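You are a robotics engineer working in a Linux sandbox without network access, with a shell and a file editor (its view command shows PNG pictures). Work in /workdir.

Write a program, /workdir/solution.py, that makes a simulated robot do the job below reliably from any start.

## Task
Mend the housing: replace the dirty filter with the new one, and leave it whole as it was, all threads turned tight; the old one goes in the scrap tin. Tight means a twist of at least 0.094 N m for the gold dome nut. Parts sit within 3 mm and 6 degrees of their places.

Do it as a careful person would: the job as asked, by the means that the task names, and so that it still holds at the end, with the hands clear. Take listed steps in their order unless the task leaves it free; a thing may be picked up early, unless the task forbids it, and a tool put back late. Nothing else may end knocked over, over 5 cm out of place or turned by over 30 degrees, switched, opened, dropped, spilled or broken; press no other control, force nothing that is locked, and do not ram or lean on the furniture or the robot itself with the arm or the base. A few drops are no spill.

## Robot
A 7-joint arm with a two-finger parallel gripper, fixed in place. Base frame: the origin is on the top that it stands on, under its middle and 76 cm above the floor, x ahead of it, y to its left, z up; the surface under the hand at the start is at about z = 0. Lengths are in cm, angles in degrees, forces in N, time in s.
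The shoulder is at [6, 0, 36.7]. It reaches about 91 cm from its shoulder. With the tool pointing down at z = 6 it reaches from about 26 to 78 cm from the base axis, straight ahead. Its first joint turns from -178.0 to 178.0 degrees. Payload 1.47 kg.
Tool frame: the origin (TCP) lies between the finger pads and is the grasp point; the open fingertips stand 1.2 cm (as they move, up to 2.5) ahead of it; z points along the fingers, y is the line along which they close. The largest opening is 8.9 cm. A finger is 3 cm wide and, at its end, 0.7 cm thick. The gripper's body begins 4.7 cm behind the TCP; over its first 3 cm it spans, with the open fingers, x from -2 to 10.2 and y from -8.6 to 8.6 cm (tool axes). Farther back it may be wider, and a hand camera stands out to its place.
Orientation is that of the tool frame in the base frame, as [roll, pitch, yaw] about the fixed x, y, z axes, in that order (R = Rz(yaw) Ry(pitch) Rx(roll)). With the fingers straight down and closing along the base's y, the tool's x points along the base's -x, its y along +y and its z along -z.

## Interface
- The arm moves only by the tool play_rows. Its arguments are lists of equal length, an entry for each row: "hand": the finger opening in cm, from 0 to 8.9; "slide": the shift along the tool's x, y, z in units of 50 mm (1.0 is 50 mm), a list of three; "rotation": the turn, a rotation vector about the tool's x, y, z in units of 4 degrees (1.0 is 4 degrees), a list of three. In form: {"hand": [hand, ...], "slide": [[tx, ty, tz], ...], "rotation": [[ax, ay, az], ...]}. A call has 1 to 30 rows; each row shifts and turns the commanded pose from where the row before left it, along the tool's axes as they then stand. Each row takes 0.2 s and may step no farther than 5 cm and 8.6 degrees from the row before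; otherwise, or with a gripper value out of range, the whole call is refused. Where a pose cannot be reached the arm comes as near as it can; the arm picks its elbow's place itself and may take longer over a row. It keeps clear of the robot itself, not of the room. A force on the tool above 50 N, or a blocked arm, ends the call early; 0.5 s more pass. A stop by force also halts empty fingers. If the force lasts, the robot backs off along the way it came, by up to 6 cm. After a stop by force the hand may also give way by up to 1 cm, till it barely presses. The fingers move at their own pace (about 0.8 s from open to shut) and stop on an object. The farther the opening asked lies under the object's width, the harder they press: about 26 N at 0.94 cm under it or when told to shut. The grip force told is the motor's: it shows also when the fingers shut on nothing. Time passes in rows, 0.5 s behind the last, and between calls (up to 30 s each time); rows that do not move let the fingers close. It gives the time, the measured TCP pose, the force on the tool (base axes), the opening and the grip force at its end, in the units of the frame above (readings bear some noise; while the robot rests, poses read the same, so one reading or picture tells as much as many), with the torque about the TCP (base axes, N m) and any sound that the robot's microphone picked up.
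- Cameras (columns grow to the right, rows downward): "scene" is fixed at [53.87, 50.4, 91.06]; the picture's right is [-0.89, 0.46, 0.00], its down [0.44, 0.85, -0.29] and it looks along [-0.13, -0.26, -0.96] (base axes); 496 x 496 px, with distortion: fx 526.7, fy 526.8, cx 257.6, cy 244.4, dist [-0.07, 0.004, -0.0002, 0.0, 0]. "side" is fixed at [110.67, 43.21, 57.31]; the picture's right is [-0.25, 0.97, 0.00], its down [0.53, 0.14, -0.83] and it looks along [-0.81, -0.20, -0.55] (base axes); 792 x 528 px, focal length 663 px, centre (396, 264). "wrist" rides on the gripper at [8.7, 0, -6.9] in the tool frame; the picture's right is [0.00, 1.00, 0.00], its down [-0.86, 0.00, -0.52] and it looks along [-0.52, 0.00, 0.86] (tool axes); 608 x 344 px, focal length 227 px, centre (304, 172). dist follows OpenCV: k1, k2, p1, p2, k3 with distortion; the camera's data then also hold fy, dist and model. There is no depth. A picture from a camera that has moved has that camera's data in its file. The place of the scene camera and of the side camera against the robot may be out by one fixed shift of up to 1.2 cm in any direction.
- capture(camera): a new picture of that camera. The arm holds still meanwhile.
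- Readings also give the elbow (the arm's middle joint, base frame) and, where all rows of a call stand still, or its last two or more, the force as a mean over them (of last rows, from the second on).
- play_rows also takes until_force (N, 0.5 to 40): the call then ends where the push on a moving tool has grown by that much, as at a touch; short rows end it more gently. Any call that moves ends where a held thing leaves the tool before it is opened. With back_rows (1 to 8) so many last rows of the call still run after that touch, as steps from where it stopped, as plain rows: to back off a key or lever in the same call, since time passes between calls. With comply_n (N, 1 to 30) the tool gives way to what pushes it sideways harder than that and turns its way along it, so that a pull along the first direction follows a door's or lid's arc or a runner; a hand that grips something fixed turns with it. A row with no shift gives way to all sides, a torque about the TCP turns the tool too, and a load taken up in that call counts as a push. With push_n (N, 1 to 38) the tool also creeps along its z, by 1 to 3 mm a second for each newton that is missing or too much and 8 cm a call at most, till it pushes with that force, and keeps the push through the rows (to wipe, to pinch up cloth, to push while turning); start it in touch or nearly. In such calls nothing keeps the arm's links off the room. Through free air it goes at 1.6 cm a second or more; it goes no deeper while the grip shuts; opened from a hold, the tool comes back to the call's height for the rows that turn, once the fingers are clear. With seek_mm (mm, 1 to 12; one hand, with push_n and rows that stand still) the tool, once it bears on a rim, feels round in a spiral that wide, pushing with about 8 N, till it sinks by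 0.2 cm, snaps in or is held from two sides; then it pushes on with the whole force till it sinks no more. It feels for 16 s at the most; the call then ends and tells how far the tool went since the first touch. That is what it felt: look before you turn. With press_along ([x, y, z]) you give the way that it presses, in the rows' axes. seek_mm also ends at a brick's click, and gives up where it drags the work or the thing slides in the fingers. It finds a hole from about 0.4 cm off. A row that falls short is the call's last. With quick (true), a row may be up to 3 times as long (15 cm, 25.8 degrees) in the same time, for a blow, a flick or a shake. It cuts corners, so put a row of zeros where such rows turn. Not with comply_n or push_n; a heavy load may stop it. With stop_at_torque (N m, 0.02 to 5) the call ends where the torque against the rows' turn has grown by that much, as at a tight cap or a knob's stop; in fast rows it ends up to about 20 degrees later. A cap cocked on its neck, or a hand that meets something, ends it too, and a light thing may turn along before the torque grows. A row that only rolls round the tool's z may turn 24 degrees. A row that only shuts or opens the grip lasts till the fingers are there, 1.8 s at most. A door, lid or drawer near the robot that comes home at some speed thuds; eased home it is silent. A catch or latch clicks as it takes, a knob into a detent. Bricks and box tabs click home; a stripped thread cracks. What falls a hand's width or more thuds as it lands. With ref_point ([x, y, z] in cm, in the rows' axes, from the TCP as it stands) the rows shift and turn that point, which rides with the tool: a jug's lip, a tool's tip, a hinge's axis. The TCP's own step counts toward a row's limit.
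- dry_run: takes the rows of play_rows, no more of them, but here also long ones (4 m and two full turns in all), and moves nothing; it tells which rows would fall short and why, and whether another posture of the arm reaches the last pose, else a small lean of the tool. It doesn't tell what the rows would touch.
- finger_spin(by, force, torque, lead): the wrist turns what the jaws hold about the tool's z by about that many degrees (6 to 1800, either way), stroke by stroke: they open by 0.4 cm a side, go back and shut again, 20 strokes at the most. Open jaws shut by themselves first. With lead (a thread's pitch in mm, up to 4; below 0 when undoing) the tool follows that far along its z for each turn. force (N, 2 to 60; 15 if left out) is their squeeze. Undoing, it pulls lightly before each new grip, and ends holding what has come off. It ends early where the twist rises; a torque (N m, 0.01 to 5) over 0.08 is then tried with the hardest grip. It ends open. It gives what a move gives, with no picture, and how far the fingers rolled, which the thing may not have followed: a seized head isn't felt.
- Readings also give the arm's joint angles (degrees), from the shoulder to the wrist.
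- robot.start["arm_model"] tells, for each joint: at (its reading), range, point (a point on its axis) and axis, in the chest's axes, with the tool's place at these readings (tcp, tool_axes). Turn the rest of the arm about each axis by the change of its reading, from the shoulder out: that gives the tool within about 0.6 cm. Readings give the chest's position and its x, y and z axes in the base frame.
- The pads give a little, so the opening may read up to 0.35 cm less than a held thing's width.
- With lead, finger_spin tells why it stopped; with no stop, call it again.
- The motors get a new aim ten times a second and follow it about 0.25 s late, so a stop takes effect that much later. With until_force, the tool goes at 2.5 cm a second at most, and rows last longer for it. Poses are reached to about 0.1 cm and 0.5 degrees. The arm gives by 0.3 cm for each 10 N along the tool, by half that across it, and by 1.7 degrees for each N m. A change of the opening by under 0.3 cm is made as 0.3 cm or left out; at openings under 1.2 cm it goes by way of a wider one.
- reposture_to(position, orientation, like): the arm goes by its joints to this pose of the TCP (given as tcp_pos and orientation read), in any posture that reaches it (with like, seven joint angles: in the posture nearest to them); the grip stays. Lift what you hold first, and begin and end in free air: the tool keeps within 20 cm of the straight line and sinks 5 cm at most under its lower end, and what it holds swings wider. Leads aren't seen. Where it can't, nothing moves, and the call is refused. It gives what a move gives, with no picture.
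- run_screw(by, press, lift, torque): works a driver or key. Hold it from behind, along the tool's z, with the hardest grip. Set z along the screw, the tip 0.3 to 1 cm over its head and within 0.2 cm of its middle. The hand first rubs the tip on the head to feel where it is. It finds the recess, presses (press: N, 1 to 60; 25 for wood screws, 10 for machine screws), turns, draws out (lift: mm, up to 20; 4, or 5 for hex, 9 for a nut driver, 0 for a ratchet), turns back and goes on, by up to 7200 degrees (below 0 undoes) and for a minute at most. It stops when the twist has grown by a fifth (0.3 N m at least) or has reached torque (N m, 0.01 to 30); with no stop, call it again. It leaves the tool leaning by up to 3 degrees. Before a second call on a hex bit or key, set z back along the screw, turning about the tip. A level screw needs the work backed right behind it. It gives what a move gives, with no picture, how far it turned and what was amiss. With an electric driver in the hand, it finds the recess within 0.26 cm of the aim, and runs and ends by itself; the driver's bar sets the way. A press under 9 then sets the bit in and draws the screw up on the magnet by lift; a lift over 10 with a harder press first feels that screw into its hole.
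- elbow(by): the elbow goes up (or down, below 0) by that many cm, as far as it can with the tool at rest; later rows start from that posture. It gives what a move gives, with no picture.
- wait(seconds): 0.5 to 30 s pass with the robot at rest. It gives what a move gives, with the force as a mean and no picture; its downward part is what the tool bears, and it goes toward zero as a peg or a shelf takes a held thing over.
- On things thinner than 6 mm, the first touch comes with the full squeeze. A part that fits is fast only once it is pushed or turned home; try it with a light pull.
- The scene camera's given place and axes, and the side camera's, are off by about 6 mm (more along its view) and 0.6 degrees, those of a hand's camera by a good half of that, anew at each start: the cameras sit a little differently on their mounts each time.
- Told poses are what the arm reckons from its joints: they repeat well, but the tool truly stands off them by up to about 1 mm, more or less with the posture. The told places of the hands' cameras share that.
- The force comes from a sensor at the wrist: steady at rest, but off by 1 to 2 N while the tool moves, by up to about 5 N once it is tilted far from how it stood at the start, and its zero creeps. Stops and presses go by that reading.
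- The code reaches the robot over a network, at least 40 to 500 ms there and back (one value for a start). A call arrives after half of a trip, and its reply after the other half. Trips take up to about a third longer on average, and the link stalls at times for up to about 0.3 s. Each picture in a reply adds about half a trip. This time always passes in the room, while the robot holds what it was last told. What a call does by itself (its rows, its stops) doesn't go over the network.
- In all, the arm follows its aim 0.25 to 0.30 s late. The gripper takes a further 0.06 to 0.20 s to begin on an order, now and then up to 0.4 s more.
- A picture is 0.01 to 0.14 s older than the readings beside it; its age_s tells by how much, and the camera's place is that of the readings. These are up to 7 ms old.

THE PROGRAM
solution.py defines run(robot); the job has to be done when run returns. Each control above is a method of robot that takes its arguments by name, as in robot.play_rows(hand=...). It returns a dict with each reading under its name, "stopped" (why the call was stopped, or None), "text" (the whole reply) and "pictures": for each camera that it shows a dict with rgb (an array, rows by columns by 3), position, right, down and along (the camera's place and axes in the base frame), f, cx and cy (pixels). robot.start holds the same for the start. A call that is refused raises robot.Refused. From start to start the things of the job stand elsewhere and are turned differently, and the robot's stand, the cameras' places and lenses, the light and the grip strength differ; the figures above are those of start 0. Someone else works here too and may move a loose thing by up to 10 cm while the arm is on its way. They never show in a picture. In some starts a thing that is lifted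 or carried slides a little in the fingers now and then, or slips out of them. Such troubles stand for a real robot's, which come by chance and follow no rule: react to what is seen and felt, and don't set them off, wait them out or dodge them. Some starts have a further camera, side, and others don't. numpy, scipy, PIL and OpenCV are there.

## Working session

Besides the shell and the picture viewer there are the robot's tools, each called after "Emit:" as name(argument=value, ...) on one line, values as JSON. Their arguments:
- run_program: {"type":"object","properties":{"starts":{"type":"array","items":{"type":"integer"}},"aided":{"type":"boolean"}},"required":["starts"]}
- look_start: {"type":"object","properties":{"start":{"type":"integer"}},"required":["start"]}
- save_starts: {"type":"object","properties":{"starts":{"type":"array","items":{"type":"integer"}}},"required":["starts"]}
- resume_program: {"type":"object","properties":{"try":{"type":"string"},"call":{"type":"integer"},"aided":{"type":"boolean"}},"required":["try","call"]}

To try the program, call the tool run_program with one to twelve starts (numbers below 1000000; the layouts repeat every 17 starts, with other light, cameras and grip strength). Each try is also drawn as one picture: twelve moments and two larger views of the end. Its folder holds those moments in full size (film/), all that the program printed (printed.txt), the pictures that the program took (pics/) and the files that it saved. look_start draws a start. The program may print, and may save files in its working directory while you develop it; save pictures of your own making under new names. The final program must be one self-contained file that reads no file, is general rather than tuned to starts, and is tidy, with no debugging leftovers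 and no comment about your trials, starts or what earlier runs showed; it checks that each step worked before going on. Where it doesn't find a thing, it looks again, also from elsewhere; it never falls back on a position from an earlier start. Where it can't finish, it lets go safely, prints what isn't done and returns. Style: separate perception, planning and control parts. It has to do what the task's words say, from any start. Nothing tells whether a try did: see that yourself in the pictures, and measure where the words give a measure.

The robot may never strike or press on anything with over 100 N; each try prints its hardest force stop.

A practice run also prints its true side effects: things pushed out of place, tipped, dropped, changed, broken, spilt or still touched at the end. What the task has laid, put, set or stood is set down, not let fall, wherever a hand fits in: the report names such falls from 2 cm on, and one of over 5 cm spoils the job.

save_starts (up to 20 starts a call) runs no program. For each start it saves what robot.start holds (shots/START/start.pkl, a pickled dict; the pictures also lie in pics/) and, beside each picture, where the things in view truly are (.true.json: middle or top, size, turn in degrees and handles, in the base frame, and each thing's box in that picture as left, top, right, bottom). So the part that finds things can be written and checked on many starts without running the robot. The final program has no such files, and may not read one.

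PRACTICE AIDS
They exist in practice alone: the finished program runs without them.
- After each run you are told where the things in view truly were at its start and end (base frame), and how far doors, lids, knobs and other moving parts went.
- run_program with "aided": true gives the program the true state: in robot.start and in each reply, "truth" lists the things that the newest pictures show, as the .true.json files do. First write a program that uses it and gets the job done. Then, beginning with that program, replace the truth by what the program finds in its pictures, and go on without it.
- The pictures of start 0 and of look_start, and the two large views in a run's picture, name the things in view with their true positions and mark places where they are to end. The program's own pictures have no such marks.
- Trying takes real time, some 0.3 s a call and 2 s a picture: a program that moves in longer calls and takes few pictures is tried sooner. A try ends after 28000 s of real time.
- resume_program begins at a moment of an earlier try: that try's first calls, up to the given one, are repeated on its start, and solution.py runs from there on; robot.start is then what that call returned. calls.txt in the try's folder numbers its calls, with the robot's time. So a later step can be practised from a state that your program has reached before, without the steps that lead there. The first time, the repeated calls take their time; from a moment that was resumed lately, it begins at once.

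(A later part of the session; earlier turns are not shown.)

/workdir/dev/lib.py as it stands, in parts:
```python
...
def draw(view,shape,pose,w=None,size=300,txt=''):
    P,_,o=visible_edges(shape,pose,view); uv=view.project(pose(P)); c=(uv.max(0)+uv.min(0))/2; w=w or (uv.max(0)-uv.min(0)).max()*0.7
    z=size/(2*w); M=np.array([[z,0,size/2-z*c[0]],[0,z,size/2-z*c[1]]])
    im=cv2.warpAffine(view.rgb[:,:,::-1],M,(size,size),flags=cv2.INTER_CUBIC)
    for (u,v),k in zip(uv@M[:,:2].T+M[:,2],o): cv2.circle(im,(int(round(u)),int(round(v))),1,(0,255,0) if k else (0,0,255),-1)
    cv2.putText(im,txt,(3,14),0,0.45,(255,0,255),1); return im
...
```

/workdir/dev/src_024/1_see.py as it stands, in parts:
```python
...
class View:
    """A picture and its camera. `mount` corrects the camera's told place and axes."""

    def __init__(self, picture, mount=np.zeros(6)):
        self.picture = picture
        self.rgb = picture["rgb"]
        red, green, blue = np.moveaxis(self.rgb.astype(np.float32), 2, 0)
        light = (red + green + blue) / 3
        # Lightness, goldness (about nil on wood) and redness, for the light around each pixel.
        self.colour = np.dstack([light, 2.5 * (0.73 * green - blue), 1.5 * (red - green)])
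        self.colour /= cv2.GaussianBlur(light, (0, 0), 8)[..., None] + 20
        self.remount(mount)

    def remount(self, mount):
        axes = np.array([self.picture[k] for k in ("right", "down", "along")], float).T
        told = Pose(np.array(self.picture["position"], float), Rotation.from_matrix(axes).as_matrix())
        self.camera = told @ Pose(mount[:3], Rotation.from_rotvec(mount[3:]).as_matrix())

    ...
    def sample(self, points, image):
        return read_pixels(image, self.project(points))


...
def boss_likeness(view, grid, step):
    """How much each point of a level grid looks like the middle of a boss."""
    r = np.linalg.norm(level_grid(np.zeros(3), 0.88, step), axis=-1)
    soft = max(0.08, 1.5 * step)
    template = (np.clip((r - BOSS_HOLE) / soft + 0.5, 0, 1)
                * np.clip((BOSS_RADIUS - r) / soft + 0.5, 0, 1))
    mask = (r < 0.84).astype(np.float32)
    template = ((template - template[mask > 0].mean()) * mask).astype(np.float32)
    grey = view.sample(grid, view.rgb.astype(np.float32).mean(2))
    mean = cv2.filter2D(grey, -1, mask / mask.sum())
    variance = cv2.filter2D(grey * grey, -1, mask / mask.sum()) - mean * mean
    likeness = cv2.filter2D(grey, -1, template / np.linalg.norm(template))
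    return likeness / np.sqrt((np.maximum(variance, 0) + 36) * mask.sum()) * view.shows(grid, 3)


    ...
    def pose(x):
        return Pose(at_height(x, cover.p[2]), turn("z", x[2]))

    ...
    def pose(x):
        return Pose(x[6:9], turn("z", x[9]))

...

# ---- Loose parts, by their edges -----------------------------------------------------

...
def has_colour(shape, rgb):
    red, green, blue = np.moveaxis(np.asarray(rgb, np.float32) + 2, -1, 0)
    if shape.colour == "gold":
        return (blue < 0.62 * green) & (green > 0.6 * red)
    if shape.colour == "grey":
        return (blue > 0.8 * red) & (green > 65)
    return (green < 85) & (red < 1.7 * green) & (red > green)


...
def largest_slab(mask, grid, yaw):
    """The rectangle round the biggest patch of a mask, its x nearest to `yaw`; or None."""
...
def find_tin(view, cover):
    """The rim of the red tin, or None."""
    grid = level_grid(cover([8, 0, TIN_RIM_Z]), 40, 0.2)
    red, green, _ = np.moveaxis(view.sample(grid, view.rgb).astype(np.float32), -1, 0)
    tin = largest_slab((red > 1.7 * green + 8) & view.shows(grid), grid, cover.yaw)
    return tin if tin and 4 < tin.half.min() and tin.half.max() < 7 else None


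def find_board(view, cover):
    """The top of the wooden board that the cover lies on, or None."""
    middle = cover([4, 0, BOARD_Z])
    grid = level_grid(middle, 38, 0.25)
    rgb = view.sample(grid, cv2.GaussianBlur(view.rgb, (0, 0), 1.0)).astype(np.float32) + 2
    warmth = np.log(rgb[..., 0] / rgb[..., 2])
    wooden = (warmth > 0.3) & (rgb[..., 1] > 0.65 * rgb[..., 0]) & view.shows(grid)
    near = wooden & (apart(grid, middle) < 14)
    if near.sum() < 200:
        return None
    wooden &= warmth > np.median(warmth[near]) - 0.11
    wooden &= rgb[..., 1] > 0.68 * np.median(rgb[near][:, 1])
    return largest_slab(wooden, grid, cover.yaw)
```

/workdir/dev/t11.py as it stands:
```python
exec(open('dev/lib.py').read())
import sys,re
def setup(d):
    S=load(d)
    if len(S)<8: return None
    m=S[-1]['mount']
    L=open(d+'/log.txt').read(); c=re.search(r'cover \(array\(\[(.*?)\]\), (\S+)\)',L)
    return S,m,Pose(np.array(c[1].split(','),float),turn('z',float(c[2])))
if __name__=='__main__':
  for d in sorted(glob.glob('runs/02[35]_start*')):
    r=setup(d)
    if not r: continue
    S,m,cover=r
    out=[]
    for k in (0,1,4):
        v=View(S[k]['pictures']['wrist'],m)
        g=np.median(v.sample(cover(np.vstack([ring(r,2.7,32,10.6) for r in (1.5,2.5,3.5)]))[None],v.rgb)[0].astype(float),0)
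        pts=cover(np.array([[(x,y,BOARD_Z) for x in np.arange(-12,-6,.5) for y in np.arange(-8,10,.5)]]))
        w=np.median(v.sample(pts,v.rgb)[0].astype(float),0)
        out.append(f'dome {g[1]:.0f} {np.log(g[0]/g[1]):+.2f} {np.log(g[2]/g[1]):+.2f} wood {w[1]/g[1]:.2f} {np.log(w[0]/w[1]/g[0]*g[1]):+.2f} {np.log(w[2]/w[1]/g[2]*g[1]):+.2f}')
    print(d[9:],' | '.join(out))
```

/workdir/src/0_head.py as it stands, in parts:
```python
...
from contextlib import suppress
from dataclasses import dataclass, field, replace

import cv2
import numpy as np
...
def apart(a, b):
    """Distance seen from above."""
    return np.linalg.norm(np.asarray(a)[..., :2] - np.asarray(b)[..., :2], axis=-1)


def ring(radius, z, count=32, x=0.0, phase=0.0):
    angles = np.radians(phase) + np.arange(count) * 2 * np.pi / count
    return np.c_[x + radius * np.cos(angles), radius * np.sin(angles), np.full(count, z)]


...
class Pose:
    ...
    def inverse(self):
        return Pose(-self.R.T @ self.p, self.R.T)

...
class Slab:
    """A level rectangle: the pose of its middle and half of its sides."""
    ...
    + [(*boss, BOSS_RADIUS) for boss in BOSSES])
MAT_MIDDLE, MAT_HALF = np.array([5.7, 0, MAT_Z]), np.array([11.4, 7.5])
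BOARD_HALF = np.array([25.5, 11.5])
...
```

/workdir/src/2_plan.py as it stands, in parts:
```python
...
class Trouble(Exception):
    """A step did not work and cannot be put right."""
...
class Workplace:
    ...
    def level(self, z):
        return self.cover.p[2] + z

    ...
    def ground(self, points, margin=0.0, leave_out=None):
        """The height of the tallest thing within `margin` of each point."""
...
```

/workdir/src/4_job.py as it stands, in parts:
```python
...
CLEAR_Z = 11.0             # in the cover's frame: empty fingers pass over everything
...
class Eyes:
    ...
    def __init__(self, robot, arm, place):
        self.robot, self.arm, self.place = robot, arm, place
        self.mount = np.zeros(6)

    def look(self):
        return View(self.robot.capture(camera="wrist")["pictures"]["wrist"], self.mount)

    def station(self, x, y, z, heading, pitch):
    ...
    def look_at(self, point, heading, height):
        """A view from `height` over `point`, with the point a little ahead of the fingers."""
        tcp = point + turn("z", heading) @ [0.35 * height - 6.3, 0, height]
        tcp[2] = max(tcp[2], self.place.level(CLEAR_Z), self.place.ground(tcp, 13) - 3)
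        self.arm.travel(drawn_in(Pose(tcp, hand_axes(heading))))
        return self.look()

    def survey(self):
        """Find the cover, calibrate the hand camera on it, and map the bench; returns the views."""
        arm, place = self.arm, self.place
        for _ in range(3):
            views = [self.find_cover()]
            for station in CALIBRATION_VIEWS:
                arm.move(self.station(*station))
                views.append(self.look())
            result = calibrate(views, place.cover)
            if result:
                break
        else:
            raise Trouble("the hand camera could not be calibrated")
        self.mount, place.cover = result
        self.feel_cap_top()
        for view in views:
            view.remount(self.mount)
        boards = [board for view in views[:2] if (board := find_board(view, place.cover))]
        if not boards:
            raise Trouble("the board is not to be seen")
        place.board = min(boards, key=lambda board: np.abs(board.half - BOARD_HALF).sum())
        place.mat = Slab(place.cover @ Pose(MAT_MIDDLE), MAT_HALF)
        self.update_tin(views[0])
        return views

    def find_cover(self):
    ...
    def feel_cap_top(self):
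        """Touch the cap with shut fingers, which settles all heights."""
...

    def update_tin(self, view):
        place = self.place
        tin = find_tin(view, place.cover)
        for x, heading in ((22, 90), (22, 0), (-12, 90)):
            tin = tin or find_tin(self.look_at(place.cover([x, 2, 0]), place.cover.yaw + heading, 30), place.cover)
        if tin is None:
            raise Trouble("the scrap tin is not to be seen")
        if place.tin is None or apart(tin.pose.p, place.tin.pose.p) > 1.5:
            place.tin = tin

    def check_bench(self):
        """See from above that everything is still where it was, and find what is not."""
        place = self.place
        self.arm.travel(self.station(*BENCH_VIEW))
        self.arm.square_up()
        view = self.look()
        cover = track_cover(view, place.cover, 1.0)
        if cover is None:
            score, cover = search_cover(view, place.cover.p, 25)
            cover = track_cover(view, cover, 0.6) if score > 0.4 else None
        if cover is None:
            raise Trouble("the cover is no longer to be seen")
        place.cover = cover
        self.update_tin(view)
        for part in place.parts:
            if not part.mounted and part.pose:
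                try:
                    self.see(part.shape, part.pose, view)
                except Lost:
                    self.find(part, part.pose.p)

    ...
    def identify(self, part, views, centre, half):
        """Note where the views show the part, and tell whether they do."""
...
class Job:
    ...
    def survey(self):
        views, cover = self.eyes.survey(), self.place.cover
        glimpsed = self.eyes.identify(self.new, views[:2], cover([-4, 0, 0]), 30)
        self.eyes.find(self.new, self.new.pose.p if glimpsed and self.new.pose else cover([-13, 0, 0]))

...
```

View /workdir/v/a.png

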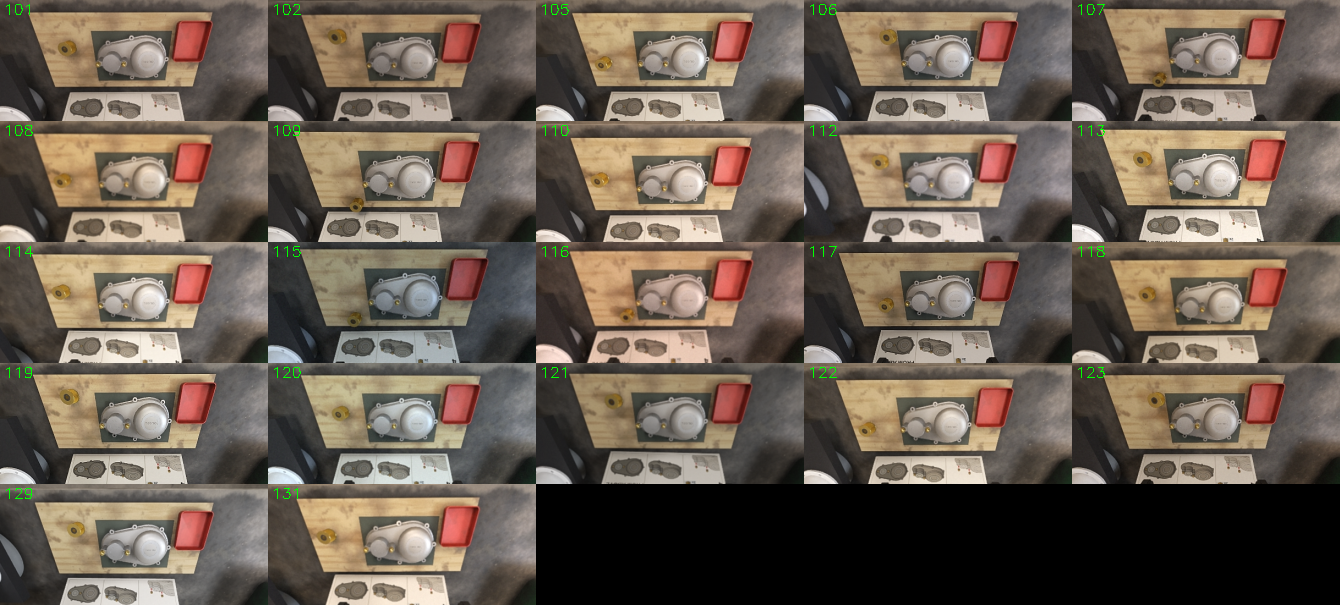

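```bash
cd /workdir && python3 - <<'E'
def sub(fn,a,b):
    s=open(fn).read(); assert s.count(a)==1,(fn,a,s.count(a)); open(fn,'w').write(s.replace(a,b))
H,S,P,A,J=['src/'+f for f in ('0_head.py','1_see.py','2_plan.py','3_arm.py','4_job.py')]
sub(S,'''    """A picture and its camera. `mount` corrects the camera's told place and axes."""

    def __init__(self, picture, mount=np.zeros(6)):
        self.picture = picture
        self.rgb = picture["rgb"]
        red, green, blue = np.moveaxis(self.rgb.astype(np.float32), 2, 0)
''','''    """A picture and its camera; `mount` corrects the camera's told pose, `gains` its colours."""

    def __init__(self, picture, mount=np.zeros(6), gains=np.ones(3)):
        self.picture = picture
        self.rgb = (picture["rgb"] * gains).astype(np.float32)
        red, green, blue = np.moveaxis(self.rgb, 2, 0)
''')
sub(S,"view.rgb.astype(np.float32).mean(2))","view.rgb.mean(2))")
sub(S,'''# ---- Loose parts, by their edges''','''def colour_gains(view, cover):
    """What takes the colour cast out of the camera's pictures, judged by the cover's grey dome."""
    dome = cover(np.vstack([ring(radius, 2.7, x=10.6) for radius in (1.5, 2.5, 3.5)]))
    seen = np.median(view.sample(dome[None], view.rgb)[0], axis=0) + 1
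    return DOME_TINT * seen[1] / seen


# ---- Loose parts, by their edges''')
sub(H,"MAT_MIDDLE, MAT_HALF =","DOME_TINT = np.array([1.05, 1.0, 0.96])\nMAT_MIDDLE, MAT_HALF =")
sub(S,"np.moveaxis(np.asarray(rgb, np.float32) + 2, -1, 0)","np.moveaxis(rgb + 2, -1, 0)")
sub(S,"view.sample(grid, view.rgb).astype(np.float32), -1, 0)","view.sample(grid, view.rgb), -1, 0)")
sub(S,"(0, 0), 1.0)).astype(np.float32) + 2","(0, 0), 1.0)) + 2")
sub(S,"""    return largest_slab(wooden, grid, cover.yaw)
""","""    board = largest_slab(wooden, grid, cover.yaw)
    return board if board and np.abs(board.half - BOARD_HALF).max() < 2.5 else None
""")
sub(J,"""        self.mount = np.zeros(6)

    def look(self):
        return View(self.robot.capture(camera="wrist")["pictures"]["wrist"], self.mount)
""","""        self.mount, self.gains = np.zeros(6), np.ones(3)

    def look(self):
        return View(self.robot.capture(camera="wrist")["pictures"]["wrist"], self.mount, self.gains)
""")
sub(J,"""        self.feel_cap_top()
        for view in views:
            view.remount(self.mount)
        boards = [board for view in views[:2] if (board := find_board(view, place.cover))]
        if not boards:
            raise Trouble("the board is not to be seen")
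        place.board = min(boards, key=lambda board: np.abs(board.half - BOARD_HALF).sum())
        place.mat = Slab(place.cover @ Pose(MAT_MIDDLE), MAT_HALF)
        self.update_tin(views[0])
        return views
""","""        self.gains = colour_gains(views[0], place.cover)
        self.feel_cap_top()
        views = [View(view.picture, self.mount, self.gains) for view in views[:2]]
        place.board = self.look_for("board", find_board, views)
        place.tin = self.look_for("scrap tin", find_tin, views)
        place.mat = Slab(place.cover @ Pose(MAT_MIDDLE), MAT_HALF)
        return views
""")
sub(J,"""and map the bench; returns the views.""","""and map the bench.

        Returns two views of the whole bench.
        """)
s=open(J).read(); a=s.index("    def update_tin("); b=s.index("    def check_bench(")
s=s[:a]+'''    def look_for(self, name, finder, views):
        """What the finder makes out in one of the views, or else from other places."""
        cover = self.place.cover
        others = (self.look_at(cover([x, 2, 0]), cover.yaw + heading, 32)
                  for x, heading in ((4, 90), (22, 90), (22, 0), (-12, 90)))
        for view in chain(views, others):
            if found := finder(view, cover):
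                return found
        raise Trouble(f"the {name} is not to be seen")

'''+s[b:]
open(J,'w').write(s)
sub(J,"""        self.update_tin(view)
""","""        tin = self.look_for("scrap tin", find_tin, [view])
        if apart(tin.pose.p, place.tin.pose.p) > 1.5:
            place.tin = tin
""")
sub(J,"self.eyes.identify(self.new, views[:2], cover","self.eyes.identify(self.new, views, cover")
sub(J,"""        tcp[2] = max(tcp[2], self.place.level(CLEAR_Z), self.place.ground(tcp, 13) - 3)
""","""        tcp[2] = max(tcp[2], self.place.level(CLEAR_Z))
        if self.place.tin:
            tcp[2] = max(tcp[2], self.place.ground(tcp, 13) - 3)
""")
sub(H,"from dataclasses import dataclass, field, replace\n","from dataclasses import dataclass, field, replace\nfrom itertools import chain\n")
sub('dev/lib.py',"cv2.warpAffine(view.rgb[:,:,::-1]","cv2.warpAffine(view.picture['rgb'][:,:,::-1]")
E
cat > dev/t10.py <<'E'
__name__='x'
exec(open('dev/t11.py').read())
for d in sorted(glob.glob('runs/02[35]_start*')):
    r=setup(d)
    if not r: continue
    S,m,cover=r
    g=colour_gains(View(S[0]['pictures']['wrist'],m),cover)
    V=[View(s['pictures']['wrist'],m,g) for s in S[:2]]
    f=lambda b: b and (np.round(cover.inverse()(b.pose.p)[:2],1).tolist(),b.half.round(1).tolist(),round(b.pose.yaw,1))
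    print(d[14:],g.round(2),[f(find_board(v,cover)) for v in V],f(find_tin(V[0],cover)))
E
python3 dev/t10.py
```

```text
101 [0.99 1.   1.  ] [([2.8, 1.0], [25.5, 11.5], 0.0), ([2.8, 1.0], [25.2, 11.5], 0.0)] ([22.7, 5.0], [4.7, 5.4], 0.0)
102 [0.99 1.   1.01] [([2.8, 1.0], [25.5, 11.5], -0.0), ([2.6, 0.9], [25.3, 11.5], 0.4)] ([22.7, 5.0], [4.7, 5.4], -0.0)
105 [1.01 1.   1.  ] [([2.8, 1.0], [25.2, 11.5], -0.0), ([2.8, 1.0], [25.2, 11.5], -0.0)] ([22.7, 5.0], [4.7, 5.3], -0.0)
106 [1.02 1.   0.97] [([2.6, 1.0], [25.4, 11.5], 0.0), ([2.6, 1.0], [25.4, 11.5], -0.0)] ([22.7, 5.0], [4.7, 5.3], 0.0)
107 [0.98 1.   0.99] [([2.9, 1.0], [25.4, 11.5], -0.0), ([2.8, 1.0], [25.3, 11.5], -0.0)] ([22.7, 5.1], [4.7, 5.3], 0.0)
108 [0.98 1.   1.06] [([2.7, 0.9], [25.5, 11.6], 0.0), ([2.7, 1.0], [25.2, 11.5], 0.0)] ([22.7, 5.0], [4.7, 5.4], 0.0)
109 [1.01 1.   1.  ] [([2.7, 1.0], [25.2, 11.5], 0.0), ([2.7, 1.0], [25.2, 11.5], 0.0)] ([22.7, 5.0], [4.7, 5.4], -0.0)
110 [0.99 1.   1.02] [([2.8, 1.0], [25.2, 11.5], 0.0), ([2.8, 1.0], [25.2, 11.5], 0.0)] ([22.7, 5.0], [4.7, 5.3], 0.0)
112 [1.01 1.   0.97] [([2.6, 1.0], [25.4, 11.5], -0.0), ([2.6, 1.0], [25.4, 11.5], -0.0)] ([22.7, 5.1], [4.7, 5.4], -0.0)
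113 [1.01 1.   0.99] [([2.9, 1.0], [25.4, 11.5], -0.0), ([2.8, 1.0], [25.3, 11.5], -0.0)] ([22.7, 5.0], [4.7, 5.4], -0.0)
114 [1.02 1.   0.98] [([2.6, 1.0], [25.4, 11.5], -0.0), ([2.8, 1.0], [25.2, 11.5], -0.0)] ([22.7, 5.0], [4.7, 5.4], -0.0)
114 [1.02 1.   0.99] [([2.6, 1.0], [25.4, 11.5], -0.0), ([2.8, 1.0], [25.2, 11.5], -0.0)] ([22.7, 5.1], [4.7, 5.3], -0.0)
115 [1.13 1.   0.9 ] [([2.8, 1.0], [25.3, 11.5], 0.0), ([2.8, 1.0], [25.3, 11.5], 0.0)] ([22.7, 5.0], [4.7, 5.4], 0.0)
116 [0.92 1.   1.02] [([2.8, 1.0], [25.5, 11.5], -0.0), ([2.6, 1.0], [25.4, 11.5], 0.0)] ([22.7, 5.0], [4.7, 5.3], 0.0)
117 [1.02 1.   0.98] [([2.8, 1.0], [25.2, 11.5], 0.0), ([2.5, 0.9], [25.3, 11.5], 0.4)] ([22.7, 5.0], [4.7, 5.3], -0.0)
118 [0.98 1.   1.04] [([2.9, 1.1], [25.4, 11.6], -0.3), ([2.7, 1.0], [25.2, 11.5], -0.0)] ([22.8, 5.0], [4.8, 5.4], -0.0)
119 [1.04 1.   0.97] [([2.8, 1.0], [25.2, 11.5], 0.0), ([2.8, 1.1], [25.2, 11.4], -0.0)] ([22.7, 4.9], [4.7, 5.4], -0.0)
120 [1.1  1.   0.94] [([2.8, 1.0], [25.5, 11.5], -0.0), ([2.8, 1.0], [25.3, 11.5], -0.0)] ([22.7, 5.0], [4.7, 5.4], -0.0)
121 [1.03 1.   0.98] [([2.9, 1.0], [25.4, 11.5], -0.0), ([2.8, 1.0], [25.2, 11.5], 0.0)] ([22.9, 5.0], [4.7, 5.4], -0.0)
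122 [1.   1.   1.01] [([2.8, 1.0], [25.5, 11.5], 0.0), ([2.8, 1.0], [25.2, 11.5], 0.0)] ([22.7, 5.1], [4.7, 5.3], 0.0)
123 [0.99 1.   1.01] [([2.7, 1.0], [25.2, 11.5], -0.0), ([2.7, 1.0], [25.2, 11.5], -0.0)] ([22.7, 5.1], [4.7, 5.3], -0.0)
129 [1.05 1.   0.95] [([2.8, 1.0], [25.2, 11.5], 0.0), ([2.8, 1.0], [25.2, 11.5], 0.0)] ([22.7, 5.1], [4.7, 5.3], 0.0)
131 [1.   1.   1.01] [([2.8, 1.0], [25.3, 11.5], -0.0), ([2.8, 1.0], [25.3, 11.5], -0.0)] ([22.7, 5.0], [4.7, 5.4], -0.0)
```

```bash
cd /workdir && cat > dev/ev.sh <<'E'
# usage: ev.sh run [from] [to] : pictures with truth and fits only
sed -n "${2:-1},${3:-9999}p" /workdir/runs/$1/log.txt | grep -n "PIC\|fit \|stopped\|reach" | sed -E 's/ ; cover.*//; s/; the commanded pose.*//; s/J \[[^]]*\]//; s/ from \[.*//' | cut -c1-${4:-210}
E
sh dev/ev.sh 025_start119 | awk 'NR>48' | grep -v "fit nut 1 0.[4-7]" | head -70
```

```text
160:124 play nsfer>unscrew>reach_round>settle>move>follow 247.4 [45.0, 18.92, 12.68] [-180.0, 0.2, -82.7] F [-0.4, 0.4, 0.1] T 0.0 w 2.85  
161:125 play ove>transfer>unscrew>reach_round>move>follow 249.5 [45.04, 18.93, 10.19] [-180.0, 0.1, -82.6] F [0.1, 0.1, -0.2] T 0.01 w 2.85  
227:191 play transfer>park>set_down>move_z>move>follow 374.0 [42.85, 27.96, 3.96] [180.0, 0.1, 59.9] F [-0.2, 0.2, 0.2] T 0.01 w 1.29  stopped in row 6: the force on the tool changed by as much as was asked
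234:198 PIC 13 remove>transfer>check_bench>look new [28.5, 26.1, 3.2] y-165 t0 ; cap [41.2, 18.9, 6.6] y180 t0 ; nut [42.6, 27.8, 2.0] y90 t0 ; nut [33.7, 24.0, 2.0] y60 t0
238:   fit new filter 1 0.59 [28.63 26.13  3.26] y -6.9 t 0.0
242:202 PIC 14 remove>transfer>take>update_cover>look new [28.5, 26.1, 3.2] y-165 t0 ; cap [41.2, 18.9, 6.6] y180 t0 ; nut [42.6, 27.8, 2.0] y90 t0 ; nut [33.7, 24.0, 2.0] y60 t0
244:203 play transfer>take>reach_round>settle>move>follow 394.1 [41.35, 18.91, 10.79] [179.7, -0.1, 0.3] F [-0.3, 0.5, -0.4] T 0.01 w 6.99  
245:204 play remove>transfer>take>reach_round>move>follow 396.2 [41.4, 18.95, 8.31] [179.7, -0.1, 0.3] F [0.1, 0.5, -0.2] T 0.01 w 6.99  
251:210 play transfer>park>set_down>move_z>move>follow 411.4 [31.17, 16.3, 3.69] [179.8, -0.2, 29.9] F [0.0, 0.3, 0.1] T 0.02 w 5.19  stopped in row 16: the force on the tool changed by as much as was asked
257:216 PIC 15 discard>transfer>check_bench>look new [28.5, 26.1, 3.2] y-165 t0 ; cap [31.0, 16.2, 2.0] y-150 t0 ; nut [42.6, 27.8, 2.0] y90 t0 ; nut [33.7, 24.0, 2.0] y60 t0 ; dir [41.2, 18.9, 5.0] y180 t0
261:   fit cap 1 0.55 [31.25 16.34  2.06] y 30.2 t 0.0
262:   fit new filter 1 0.6 [28.69 26.15  3.26] y -6.9 t 0.0
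266:220 PIC 16 discard>transfer>take>update_cover>look new [28.5, 26.1, 3.2] y-165 t0 ; cap [31.0, 16.2, 2.0] y-150 t0 ; nut [42.6, 27.8, 2.0] y90 t0 ; nut [33.7, 24.0, 2.0] y60 t0 ; dir [41.2, 18.9, 5.0] y180 
268:221 play transfer>take>reach_round>settle>move>follow 430.6 [41.35, 18.99, 11.0] [179.7, -0.2, 0.2] F [-0.1, 0.1, -0.2] T 0.0 w 5.52  
269:222 play iscard>transfer>take>reach_round>move>follow 432.6 [41.4, 18.95, 8.47] [179.7, -0.2, 0.2] F [0.3, 0.3, 0.1] T 0.0 w 5.52  
275:228 PIC 17 discard>transfer>scrap>look new [28.5, 26.1, 3.2] y-165 t0 ; cap [31.0, 16.2, 2.0] y-150 t0 ; nut [42.6, 27.8, 2.0] y90 t0 ; nut [33.7, 24.0, 2.0] y60 t0 ; dir [63.2, 24.0, 7.2] y-180 t29
278:231 play transfer>scrap>set_down>move_z>move>follow 456.6 [64.21, 24.17, 7.55] [-180.0, -0.4, 0.2] F [0.4, 0.5, 0.3] T 0.01 w 3.81  stopped in row 14: the force on the tool changed by as much as was asked
282:235 PIC 18 discard>transfer>scrap>look new [28.5, 26.1, 3.2] y-165 t0 ; cap [31.0, 16.2, 2.0] y-150 t0 ; nut [42.6, 27.8, 2.0] y90 t0 ; nut [33.7, 24.0, 2.0] y60 t0 ; dir [61.7, 24.3, 3.6] y173 t0
283:   fit dirty filter 1 0.59 [62.02 24.35  3.66] y 0.2 t 0.0
286:238 PIC 19 fit>transfer>check_bench>look new [28.5, 26.1, 3.2] y-165 t0 ; cap [31.0, 16.2, 2.0] y-150 t0 ; nut [42.6, 27.8, 2.0] y90 t0 ; nut [33.7, 24.0, 2.0] y60 t0 ; dir [61.7, 24.3, 3.6] y173 t0
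290:   fit cap 1 0.54 [31.26 16.29  2.06] y 30.2 t 0.0
291:   fit dirty filter 1 0.68 [61.84 24.53  3.66] y 0.2 t 0.0
292:   fit new filter 1 0.6 [28.69 26.13  3.26] y -6.9 t 0.0
297:243 PIC 20 fit>transfer>take>look new [28.5, 26.1, 3.2] y-165 t0 ; cap [31.0, 16.2, 2.0] y-150 t0 ; nut [42.6, 27.8, 2.0] y90 t0 ; nut [33.7, 24.0, 2.0] y60 t0
298:   fit new filter 1 0.62 [28.73 26.27  3.26] y -6.9 t 0.0
299:244 play transfer>take>reach_round>settle>move>follow 476.2 [28.74, 26.25, 9.03] [179.8, 0.0, 53.0] F [-0.1, 0.6, -0.1] T 0.0 w 5.49  
300:245 play fit>transfer>take>reach_round>settle>follow 477.9 [28.74, 26.32, 9.11] [179.8, 0.0, 53.0] F [0.2, 0.3, -0.3] T 0.01 w 5.49  
301:246 play fit>transfer>take>reach_round>move>follow 479.9 [28.68, 26.28, 6.57] [179.9, 0.0, 53.0] F [0.1, 0.5, -0.4] T 0.0 w 5.49  
306:251 PIC 21 it>transfer>insert>line_up>update_cover>look new [41.0, 19.0, 8.5] y143 t0 ; cap [31.0, 16.2, 2.0] y-150 t0 ; nut [42.6, 27.8, 2.0] y90 t0 ; nut [33.7, 24.0, 2.0] y60 t0
308:   fit new filter 1 0.57 [41.38 19.06  8.56] y 0.4 t 0.3
310:253 play transfer>insert>set_down>move_z>move>follow 497.5 [41.33, 19.03, 8.85] [179.9, -0.4, 0.4] F [1.2, 0.1, -0.8] T -0.01 w 3.75  stopped in row 15: the force on the tool changed by as much as was asked
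311:254 play fit>transfer>insert>feel_in 505.1 [41.46, 18.88, 8.35] [-179.8, -0.1, 1.2] F [-0.4, -2.1, 0.3] T 0.0 w 3.75  the tool went since the first touch: [0.03, -0.19, -0.05] | stopped in row 2: it sank an
317:260 PIC 22 fit>transfer>check_bench>look new [41.2, 18.8, 5.0] y146 t0 ; cap [31.0, 16.2, 2.0] y-150 t0 ; nut [42.6, 27.8, 2.0] y90 t0 ; nut [33.7, 24.0, 2.0] y60 t0 ; dir [61.7, 24.3, 3.6] y173 t0
321:   fit cap 1 0.53 [31.27 16.26  2.06] y 30.1 t 0.0
322:   fit dirty filter 1 0.67 [61.82 24.53  3.66] y 0.2 t 0.0
327:265 PIC 23 fit>transfer>take>look new [41.2, 18.8, 5.0] y146 t0 ; cap [27.5, 21.3, 2.0] y-156 t0 ; nut [42.6, 27.8, 2.0] y90 t0 ; nut [33.7, 24.0, 2.0] y60 t0
328:   fit cap 1 0.03 [31.28 16.46  2.06] y 28.5 t 0.0
333:270 PIC 24 fit>transfer>recover>check_bench>look new [41.2, 18.8, 5.0] y146 t0 ; cap [25.5, 24.2, 2.0] y-156 t0 ; nut [42.6, 27.8, 2.0] y90 t0 ; nut [33.7, 24.0, 2.0] y60 t0 ; dir [61.7, 24.3, 3.6] y173 t0
337:   fit dirty filter 1 0.67 [61.85 24.53  3.66] y 0.2 t 0.0
341:274 PIC 25 ransfer>recover>find>close_look>look_at>look new [41.2, 18.8, 5.0] y146 t0 ; cap [25.5, 24.2, 2.0] y-156 t0 ; nut [42.6, 27.8, 2.0] y90 t0 ; nut [33.7, 24.0, 2.0] y60 t0
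343:276 PIC 26 ransfer>recover>find>close_look>look_at>look new [41.2, 18.8, 5.0] y146 t0 ; cap [25.5, 24.2, 2.0] y-156 t0 ; nut [42.6, 27.8, 2.0] y90 t0 ; nut [33.7, 24.0, 2.0] y60 t0
344:   fit cap 2 0.46 [25.62 24.31  1.98] y 24.5 t 2.3
345:   fit cap 2 0.45 [25.67 24.27  2.06] y 24.2 t 0.0
346:   fit cap 2 0.13 [39.71 16.53  3.2 ] y 25.2 t 4.5
347:   fit cap 2 0.12 [39.55 16.55  3.68] y 26.2 t 0.0
348:   fit cap 2 0.18 [43.3  24.33  2.05] y 12.3 t 4.1
349:   fit cap 2 0.16 [43.26 24.43  2.26] y 15.0 t 0.0
350:   fit cap 2 0.17 [43.13 12.39  2.23] y 154.4 t 10.7
351:   fit cap 2 0.15 [43.05 12.25  2.26] y 150.3 t 0.0
352:   fit cap 2 0.46 [25.62 24.31  1.98] y 24.5 t 2.3
353:   fit cap 2 0.45 [25.67 24.27  2.06] y 24.2 t 0.0
354:   fit cap 2 0.12 [37.24 24.88  1.58] y 15.9 t 0.4
355:   fit cap 2 0.15 [36.33 13.97  2.06] y 1.0 t 4.7
356:   fit cap 2 0.14 [36.27 14.02  2.26] y 2.4 t 0.0
357:   fit cap 2 0.13 [40.04 19.19  7.26] y 148.2 t 10.4
358:   fit cap 2 0.13 [39.47 19.42  7.86] y 143.6 t 0.0
361:279 PIC 27 fit>transfer>check_bench>look new [41.2, 18.8, 5.0] y146 t0 ; cap [25.5, 24.2, 2.0] y-156 t0 ; nut [42.6, 27.8, 2.0] y90 t0 ; nut [33.7, 24.0, 2.0] y60 t0 ; dir [61.7, 24.3, 3.6] y173 t0
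365:   fit cap 1 0.49 [25.73 24.27  2.06] y 24.4 t 0.0
366:   fit dirty filter 1 0.66 [61.82 24.54  3.66] y 0.2 t 0.0
371:284 PIC 28 fit>transfer>take>look new [41.2, 18.8, 5.0] y146 t0 ; cap [25.5, 24.2, 2.0] y-156 t0 ; nut [42.6, 27.8, 2.0] y90 t0 ; nut [33.7, 24.0, 2.0] y60 t0
372:   fit cap 1 0.43 [25.74 24.33  2.06] y 23.9 t 0.0
373:285 play transfer>take>reach_round>settle>move>follow 567.6 [25.79, 24.46, 6.25] [-179.8, 0.0, 23.9] F [-0.1, 0.6, -0.2] T 0.01 w 6.96  
374:286 play fit>transfer>take>reach_round>settle>follow 568.8 [25.74, 24.27, 6.28] [-179.8, 0.0, 24.0] F [-0.1, 0.1, -0.2] T 0.01 w 6.96  
375:287 play fit>transfer>take>reach_round>move>follow 571.0 [25.76, 24.37, 3.73] [-179.8, 0.0, 24.0] F [0.3, 0.5, -0.5] T 0.01 w 6.96  
381:293 PIC 29 it>transfer>insert>line_up>update_cover>look new [41.2, 18.8, 5.0] y146 t0 ; cap [41.0, 18.8, 9.9] y-179 t0 ; nut [42.6, 27.8, 2.0] y90 t0 ; nut [33.7, 24.0, 2.0] y60 t0
383:   fit cap 1 0.32 [41.31 18.83  9.98] y 1.2 t 0.0
385:295 play transfer>insert>set_down>move_z>move>follow 590.3 [41.38, 18.79, 8.34] [-179.8, 0.0, 1.2] F [0.2, 0.1, -0.5] T 0.0 w 5.19  stopped in row 16: the force on the tool changed by as much as was asked
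391:301 PIC 30 fasten>transfer>check_bench>look new [41.1, 18.8, 5.0] y146 t0 ; cap [41.1, 18.8, 6.6] y-179 t0 ; nut [42.6, 27.8, 2.0] y90 t0 ; nut [33.7, 24.0, 2.0] y60 t0 ; dir [61.7, 24.3, 3.6] y173 t0
395:   fit dirty filter 1 0.67 [61.84 24.54  3.66] y 0.2 t 0.0
400:306 PIC 31 fasten>transfer>take>look new [41.1, 18.8, 5.0] y146 t0 ; cap [41.1, 18.8, 6.6] y-179 t0 ; nut [42.6, 27.8, 2.0] y90 t0 ; nut [33.7, 24.0, 2.0] y60 t0
```

```bash
cd /workdir && cat > dev/ev.sh <<'E'
# usage: ev.sh run [from] [to] [width]: pictures with truth, fits and stops only
grep -n "" /workdir/runs/$1/log.txt | sed -n "${2:-1},${3:-9999}p" | grep "PIC\|fit \|stopped\|out of reach" | sed -E 's/ ; cover.*//; s/; the commanded pose.*//; s/J \[[^]]*\]//; s/ from \[.*//; s/stopped in row/STOP/; s/: the force on the tool changed.*//; s/: the torque grew.*/ torque/; s/\[-?1(79|80)\.[0-9], -?0\.[0-9], /[/; s/(PIC [0-9]+|play) [^ ]*([^ ]{22}) /\1 \2 /' | cut -c1-${4:-190}
E
sh dev/ev.sh 025_start120 | grep "torque\|PIC.*\(take\|line_up\|update\)\|STOP" | cut -c1-150 | tail -42
```

```text
395:301 PIC 29 e_up>update_cover>look new [40.8, 18.2, 5.0] y168 t0 ; cap [40.7, 18.1, 9.8] y-177 t0 ; nut [33.3, 21.1, 2.0] y-120 t0 ; nut [32.1, 25.
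400:304 play own>move_z>move>follow 576.5 [40.79, 18.22, 8.17] [4.0] F [-0.1, -0.6, 0.2] T -0.02 w 5.21  STOP 16
415:315 PIC 31 ten>transfer>take>look new [40.8, 18.2, 5.0] y168 t0 ; cap [40.8, 18.2, 6.6] y-177 t0 ; nut [33.3, 21.1, 2.0] y-120 t0 ; nut [32.1, 25.
424:323 PIC 32 e_up>update_cover>look new [40.8, 18.2, 5.0] y168 t0 ; cap [40.8, 18.2, 6.6] y-177 t0 ; nut [44.3, 18.3, 9.8] y2 t0 ; nut [32.1, 25.0, 
428:325 play own>move_z>move>follow 620.2 [44.29, 18.36, 10.91] [145.2] F [-0.3, -0.6, 0.7] T -0.01 w 1.32  STOP 5
483:380 play screw_on>run_down>roll 754.8 [44.34, 18.33, 10.25] [144.0] F [-0.5, -0.9, 0.0] T -0.04 w 1.27  STOP 2 torque
577:471 PIC 34 ten>transfer>take>look new [40.8, 18.1, 5.0] y169 t0 ; cap [40.8, 18.1, 6.6] y-177 t0 ; nut [44.4, 18.3, 8.2] y31 t0 ; nut [32.1, 25.0,
585:478 PIC 35 e_up>update_cover>look new [40.8, 18.1, 5.0] y169 t0 ; cap [40.8, 18.1, 6.6] y-177 t0 ; nut [44.4, 18.3, 8.2] y31 t0 ; nut [37.2, 17.9,
590:481 play own>move_z>move>follow 885.8 [37.13, 17.77, 10.89] [150.0] F [1.0, -0.4, -4.1] T -0.01 w 1.32  STOP 5
637:528 play screw_on>run_down>roll 1014.6 [37.08, 17.8, 10.16] [-89.2] F [-1.1, -0.9, 0.1] T -0.06 w 1.27  STOP 20 torque
711:602 play screw_on>run_down>roll 1105.2 [37.16, 17.81, 10.28] [176.8] F [0.3, -1.0, 0.4] T 0.06 w 1.39  STOP 2 torque
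716:607 play screw_on>run_down>roll 1111.1 [37.15, 17.81, 10.28] [172.6] F [0.2, -0.4, 0.2] T 0.02 w 1.44  STOP 1 torque
717:608 play screw_on>run_down>roll 1112.1 [37.16, 17.81, 10.28] [172.6] F [0.9, -0.1, 0.0] T 0.03 w 1.44  STOP 2 torque
718:609 play screw_on>run_down>roll 1113.1 [37.16, 17.81, 10.28] [172.5] F [0.5, -0.6, 0.2] T 0.01 w 1.44  STOP 2 torque
719:610 play screw_on>run_down>roll 1114.1 [37.16, 17.81, 10.28] [172.3] F [0.5, -0.2, 0.2] T 0.02 w 1.44  STOP 2 torque
720:611 play screw_on>run_down>roll 1115.1 [37.16, 17.81, 10.28] [172.3] F [0.7, -0.4, 0.4] T 0.01 w 1.44  STOP 2 torque
721:612 play screw_on>run_down>roll 1116.2 [37.17, 17.8, 10.28] [171.2] F [0.5, -0.6, 0.6] T -0.01 w 1.44  STOP 2 torque
722:613 play screw_on>run_down>roll 1117.2 [37.17, 17.8, 10.28] [170.9] F [0.7, -0.6, 0.3] T -0.01 w 1.44  STOP 2 torque
723:614 play screw_on>run_down>roll 1118.3 [37.19, 17.8, 10.28] [169.9] F [1.3, -0.4, 0.2] T 0.0 w 1.44  STOP 2 torque
724:615 play screw_on>run_down>roll 1119.3 [37.19, 17.8, 10.28] [169.7] F [1.0, -0.5, 0.0] T -0.02 w 1.44  STOP 2 torque
725:616 play screw_on>run_down>roll 1120.3 [37.21, 17.79, 10.28] [169.7] F [1.0, -0.5, 0.7] T -0.04 w 1.44  STOP 2 torque
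726:617 play screw_on>run_down>roll 1121.4 [37.22, 17.78, 10.29] [169.4] F [0.6, -0.5, 0.3] T -0.01 w 1.49  STOP 2 torque
727:618 play screw_on>run_down>roll 1122.4 [37.24, 17.78, 10.29] [169.1] F [0.9, -0.1, 0.2] T -0.02 w 1.49  STOP 1 torque
728:619 play screw_on>run_down>roll 1123.4 [37.23, 17.78, 10.29] [169.0] F [0.7, -0.4, 0.1] T -0.03 w 1.49  STOP 2 torque
729:620 play screw_on>run_down>roll 1124.5 [37.23, 17.78, 10.29] [168.2] F [0.1, 0.0, 0.2] T -0.02 w 1.49  STOP 2 torque
730:621 play screw_on>run_down>roll 1125.5 [37.25, 17.77, 10.29] [168.0] F [1.0, -0.1, -0.1] T -0.01 w 1.49  STOP 2 torque
731:622 play screw_on>run_down>roll 1126.6 [37.23, 17.78, 10.28] [167.8] F [0.0, -0.2, 0.2] T 0.0 w 1.49  STOP 2 torque
732:623 play screw_on>run_down>roll 1127.7 [37.23, 17.77, 10.28] [166.9] F [0.2, -0.3, 0.3] T -0.01 w 1.49  STOP 2 torque
733:624 play screw_on>run_down>roll 1128.7 [37.24, 17.77, 10.28] [166.6] F [0.5, -0.5, 0.3] T -0.04 w 1.49  STOP 2 torque
734:625 play screw_on>run_down>roll 1129.7 [37.23, 17.77, 10.28] [166.5] F [0.9, -0.1, 0.1] T -0.02 w 1.49  STOP 2 torque
735:626 play screw_on>run_down>roll 1130.8 [37.25, 17.76, 10.28] [165.2] F [1.1, -0.5, 0.1] T -0.05 w 1.49  STOP 2 torque
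736:627 play screw_on>run_down>roll 1131.8 [37.26, 17.76, 10.28] [165.1] F [1.0, -0.5, 0.2] T -0.01 w 1.49  STOP 2 torque
737:628 play screw_on>run_down>roll 1132.9 [37.27, 17.76, 10.28] [164.5] F [1.1, -0.4, 0.4] T -0.01 w 1.49  STOP 2 torque
738:629 play screw_on>run_down>roll 1133.9 [37.27, 17.75, 10.28] [164.1] F [0.9, -0.5, 0.2] T -0.05 w 1.49  STOP 2 torque
739:630 play screw_on>run_down>roll 1135.0 [37.27, 17.75, 10.27] [162.8] F [0.4, 0.4, 0.6] T -0.01 w 1.49  STOP 2 torque
740:631 play screw_on>run_down>roll 1136.0 [37.29, 17.74, 10.25] [162.4] F [0.6, 0.2, 0.0] T -0.03 w 1.49  STOP 2 torque
741:632 play screw_on>run_down>roll 1137.0 [37.29, 17.75, 10.25] [162.3] F [-0.1, -0.2, 0.7] T -0.04 w 1.49  STOP 2 torque
742:633 play screw_on>run_down>roll 1138.0 [37.29, 17.74, 10.25] [162.1] F [0.4, -0.2, 0.4] T -0.05 w 1.49  STOP 2 torque
743:634 play screw_on>run_down>roll 1139.1 [37.29, 17.74, 10.25] [161.1] F [0.2, 0.0, 0.1] T -0.07 w 1.49  STOP 2 torque
744:635 play screw_on>run_down>roll 1140.2 [37.33, 17.72, 10.25] [159.0] F [1.3, -0.8, 0.3] T -0.08 w 1.49  STOP 2 torque
745:636 play screw_on>run_down>roll 1141.3 [37.34, 17.7, 10.24] [157.0] F [1.5, -0.5, 0.1] T 0.08 w 1.49  STOP 2 torque
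746:637 play screw_on>run_down>roll 1143.2 [37.18, 17.67, 10.22] [126.1] F [-0.2, 0.1, 0.7] T -0.04 w 1.32  STOP 4 torque
```

```bash
cd /workdir && sh dev/ev.sh 025_start129 235 400 | grep -v "fit nut\|fit new\| 0\.[01][0-9]* \[" | sed -E 's/new \[[^;]*; //; s/nut \[[^;]*; //g' | head -70
```

```text
236:198 play own>move_z>move>follow 331.2 [47.99, 12.81, 3.9] [30.1] F [0.2, -0.1, 0.3] T 0.01 w 1.29  STOP 6
242:204 PIC 13 nsfer>check_bench>look cap [46.2, 4.0, 6.6] y-180 t0 ; nut [41.5, 12.9, 2.0] y-60 t0
250:208 PIC 14 take>update_cover>look cap [46.2, 4.0, 6.6] y-180 t0 ; nut [41.5, 12.9, 2.0] y-60 t0
257:214 play sfer>park>carry>follow 358.8 [41.82, -2.56, 8.33] [0.2] F [0.1, 0.2, 0.0] T 0.01 w 3.87  STOP 11: the held thing left the tool
262:219 PIC 15 cover>check_bench>look cap [41.9, -2.1, 3.0] y178 t17 ; dir [46.2, 4.0, 5.0] y-
270:223 PIC 16 lose_look>look_at>look cap [41.9, -2.1, 3.0] y178 t17 ; dir [46.2, 4.0, 5.0] y-
272:225 PIC 17 lose_look>look_at>look cap [41.9, -2.1, 3.0] y178 t17 ; dir [46.2, 4.0, 5.0] y-
273:   fit dirty filter 1 0.53 [46.16  3.94  4.94] y 0.2 t 0.0
274:   fit cap 2 0.25 [46.12  4.08  5.14] y 0.6 t 12.9
279:   fit cap 2 0.48 [41.94 -2.14  2.71] y -2.7 t 14.7
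280:   fit cap 2 0.29 [41.94 -2.42  2.14] y -6.3 t 0.0
286:   fit cap 2 0.48 [41.94 -2.14  2.7 ] y -2.7 t 14.7
287:   fit cap 2 0.29 [41.94 -2.41  2.14] y -6.0 t 0.0
288:   fit cap 2 0.22 [45.51  1.21  3.67] y 87.2 t 4.7
289:   fit cap 2 0.2 [45.39  1.2   3.56] y 89.4 t 0.0
296:228 PIC 18 nsfer>check_bench>look cap [41.9, -2.1, 3.0] y178 t17 ; dir [46.2, 4.0, 5.0] y-
300:   fit cap 1 0.41 [41.94 -2.2   2.71] y -2.7 t 14.7
306:233 PIC 19 ove>transfer>take>look cap [41.9, -2.1, 3.0] y178 t17 ; dir [46.2, 4.0, 5.0] y-
307:   fit cap 1 0.51 [41.89 -2.14  2.71] y -2.4 t 14.7
315:241 play own>move_z>move>follow 416.9 [35.01, -1.41, 3.68] [0.0] F [-0.2, 0.3, -0.9] T 0.0 w 5.19  STOP 7
322:248 PIC 20 nsfer>check_bench>look cap [35.0, -1.4, 2.0] y-176 t0 ; dir [46.2, 4.0, 5.0] y-
326:   fit cap 1 0.44 [35.04 -1.4   1.94] y 4.1 t 0.0
331:252 PIC 21 take>update_cover>look cap [35.0, -1.4, 2.0] y-176 t0 ; dir [46.2, 4.0, 5.0] y-
337:257 play carry>rise>move>follow 443.4 [46.12, 3.89, 11.83] [0.0] F [-0.2, 0.4, 0.1] T 0.0 w 2.52  STOP 3: the held thing left the tool
342:262 PIC 22 cover>check_bench>look cap [35.0, -1.4, 2.0] y-176 t0 ; dir [46.2, 3.9, 5.0] y1
346:   fit cap 1 0.45 [35.02 -1.42  1.94] y 3.6 t 0.0
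351:266 PIC 23 lose_look>look_at>look cap [35.0, -1.4, 2.0] y-176 t0 ; dir [46.2, 3.9, 5.0] y1
353:268 PIC 24 lose_look>look_at>look cap [35.0, -1.4, 2.0] y-176 t0 ; dir [46.2, 3.9, 5.0] y1
354:   fit dirty filter 1 0.55 [46.16  3.84  4.94] y 0.1 t 0.0
355:   fit dirty filter 1 0.51 [46.2   3.85  4.94] y 0.1 t 0.0
358:271 PIC 25 nsfer>check_bench>look cap [35.0, -1.4, 2.0] y-176 t0 ; dir [46.2, 3.9, 5.0] y1
362:   fit cap 1 0.44 [35.02 -1.41  1.94] y 3.8 t 0.0
367:275 PIC 26 take>update_cover>look cap [35.0, -1.4, 2.0] y-176 t0 ; dir [46.2, 3.9, 5.0] y1
374:281 play fer>scrap>carry>follow 481.0 [48.93, -1.58, 9.4] [0.2] F [0.1, 0.4, 0.1] T 0.01 w 2.49  STOP 9: the held thing left the tool
379:286 PIC 27 cover>check_bench>look cap [35.0, -1.4, 2.0] y-176 t0 ; dir [47.7, -5.5, 3.2] y
383:   fit cap 1 0.44 [35.02 -1.39  1.94] y 3.6 t 0.0
388:290 PIC 28 lose_look>look_at>look cap [35.0, -1.4, 2.0] y-176 t0 ; dir [47.7, -5.5, 3.2] y
390:292 PIC 29 lose_look>look_at>look cap [35.0, -1.4, 2.0] y-176 t0 ; dir [47.7, -5.5, 3.2] y
391:   fit dirty filter 1 0.44 [46.38  4.1   4.94] y 0.1 t 0.0
392:   fit dirty filter 2 0.46 [47.68 -5.6   2.96] y 58.6 t 95.4
393:   fit dirty filter 2 0.42 [47.72 -5.54  3.04] y -90.8 t 90.0
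394:   fit dirty filter 2 0.42 [47.67 -5.63  2.92] y 50.5 t 81.2
395:   fit dirty filter 2 0.36 [47.71 -5.57  3.04] y 72.0 t 90.0
399:   fit dirty filter 2 0.46 [47.68 -5.6   2.96] y 58.6 t 95.4
400:   fit dirty filter 2 0.42 [47.72 -5.54  3.04] y -90.8 t 90.0
```

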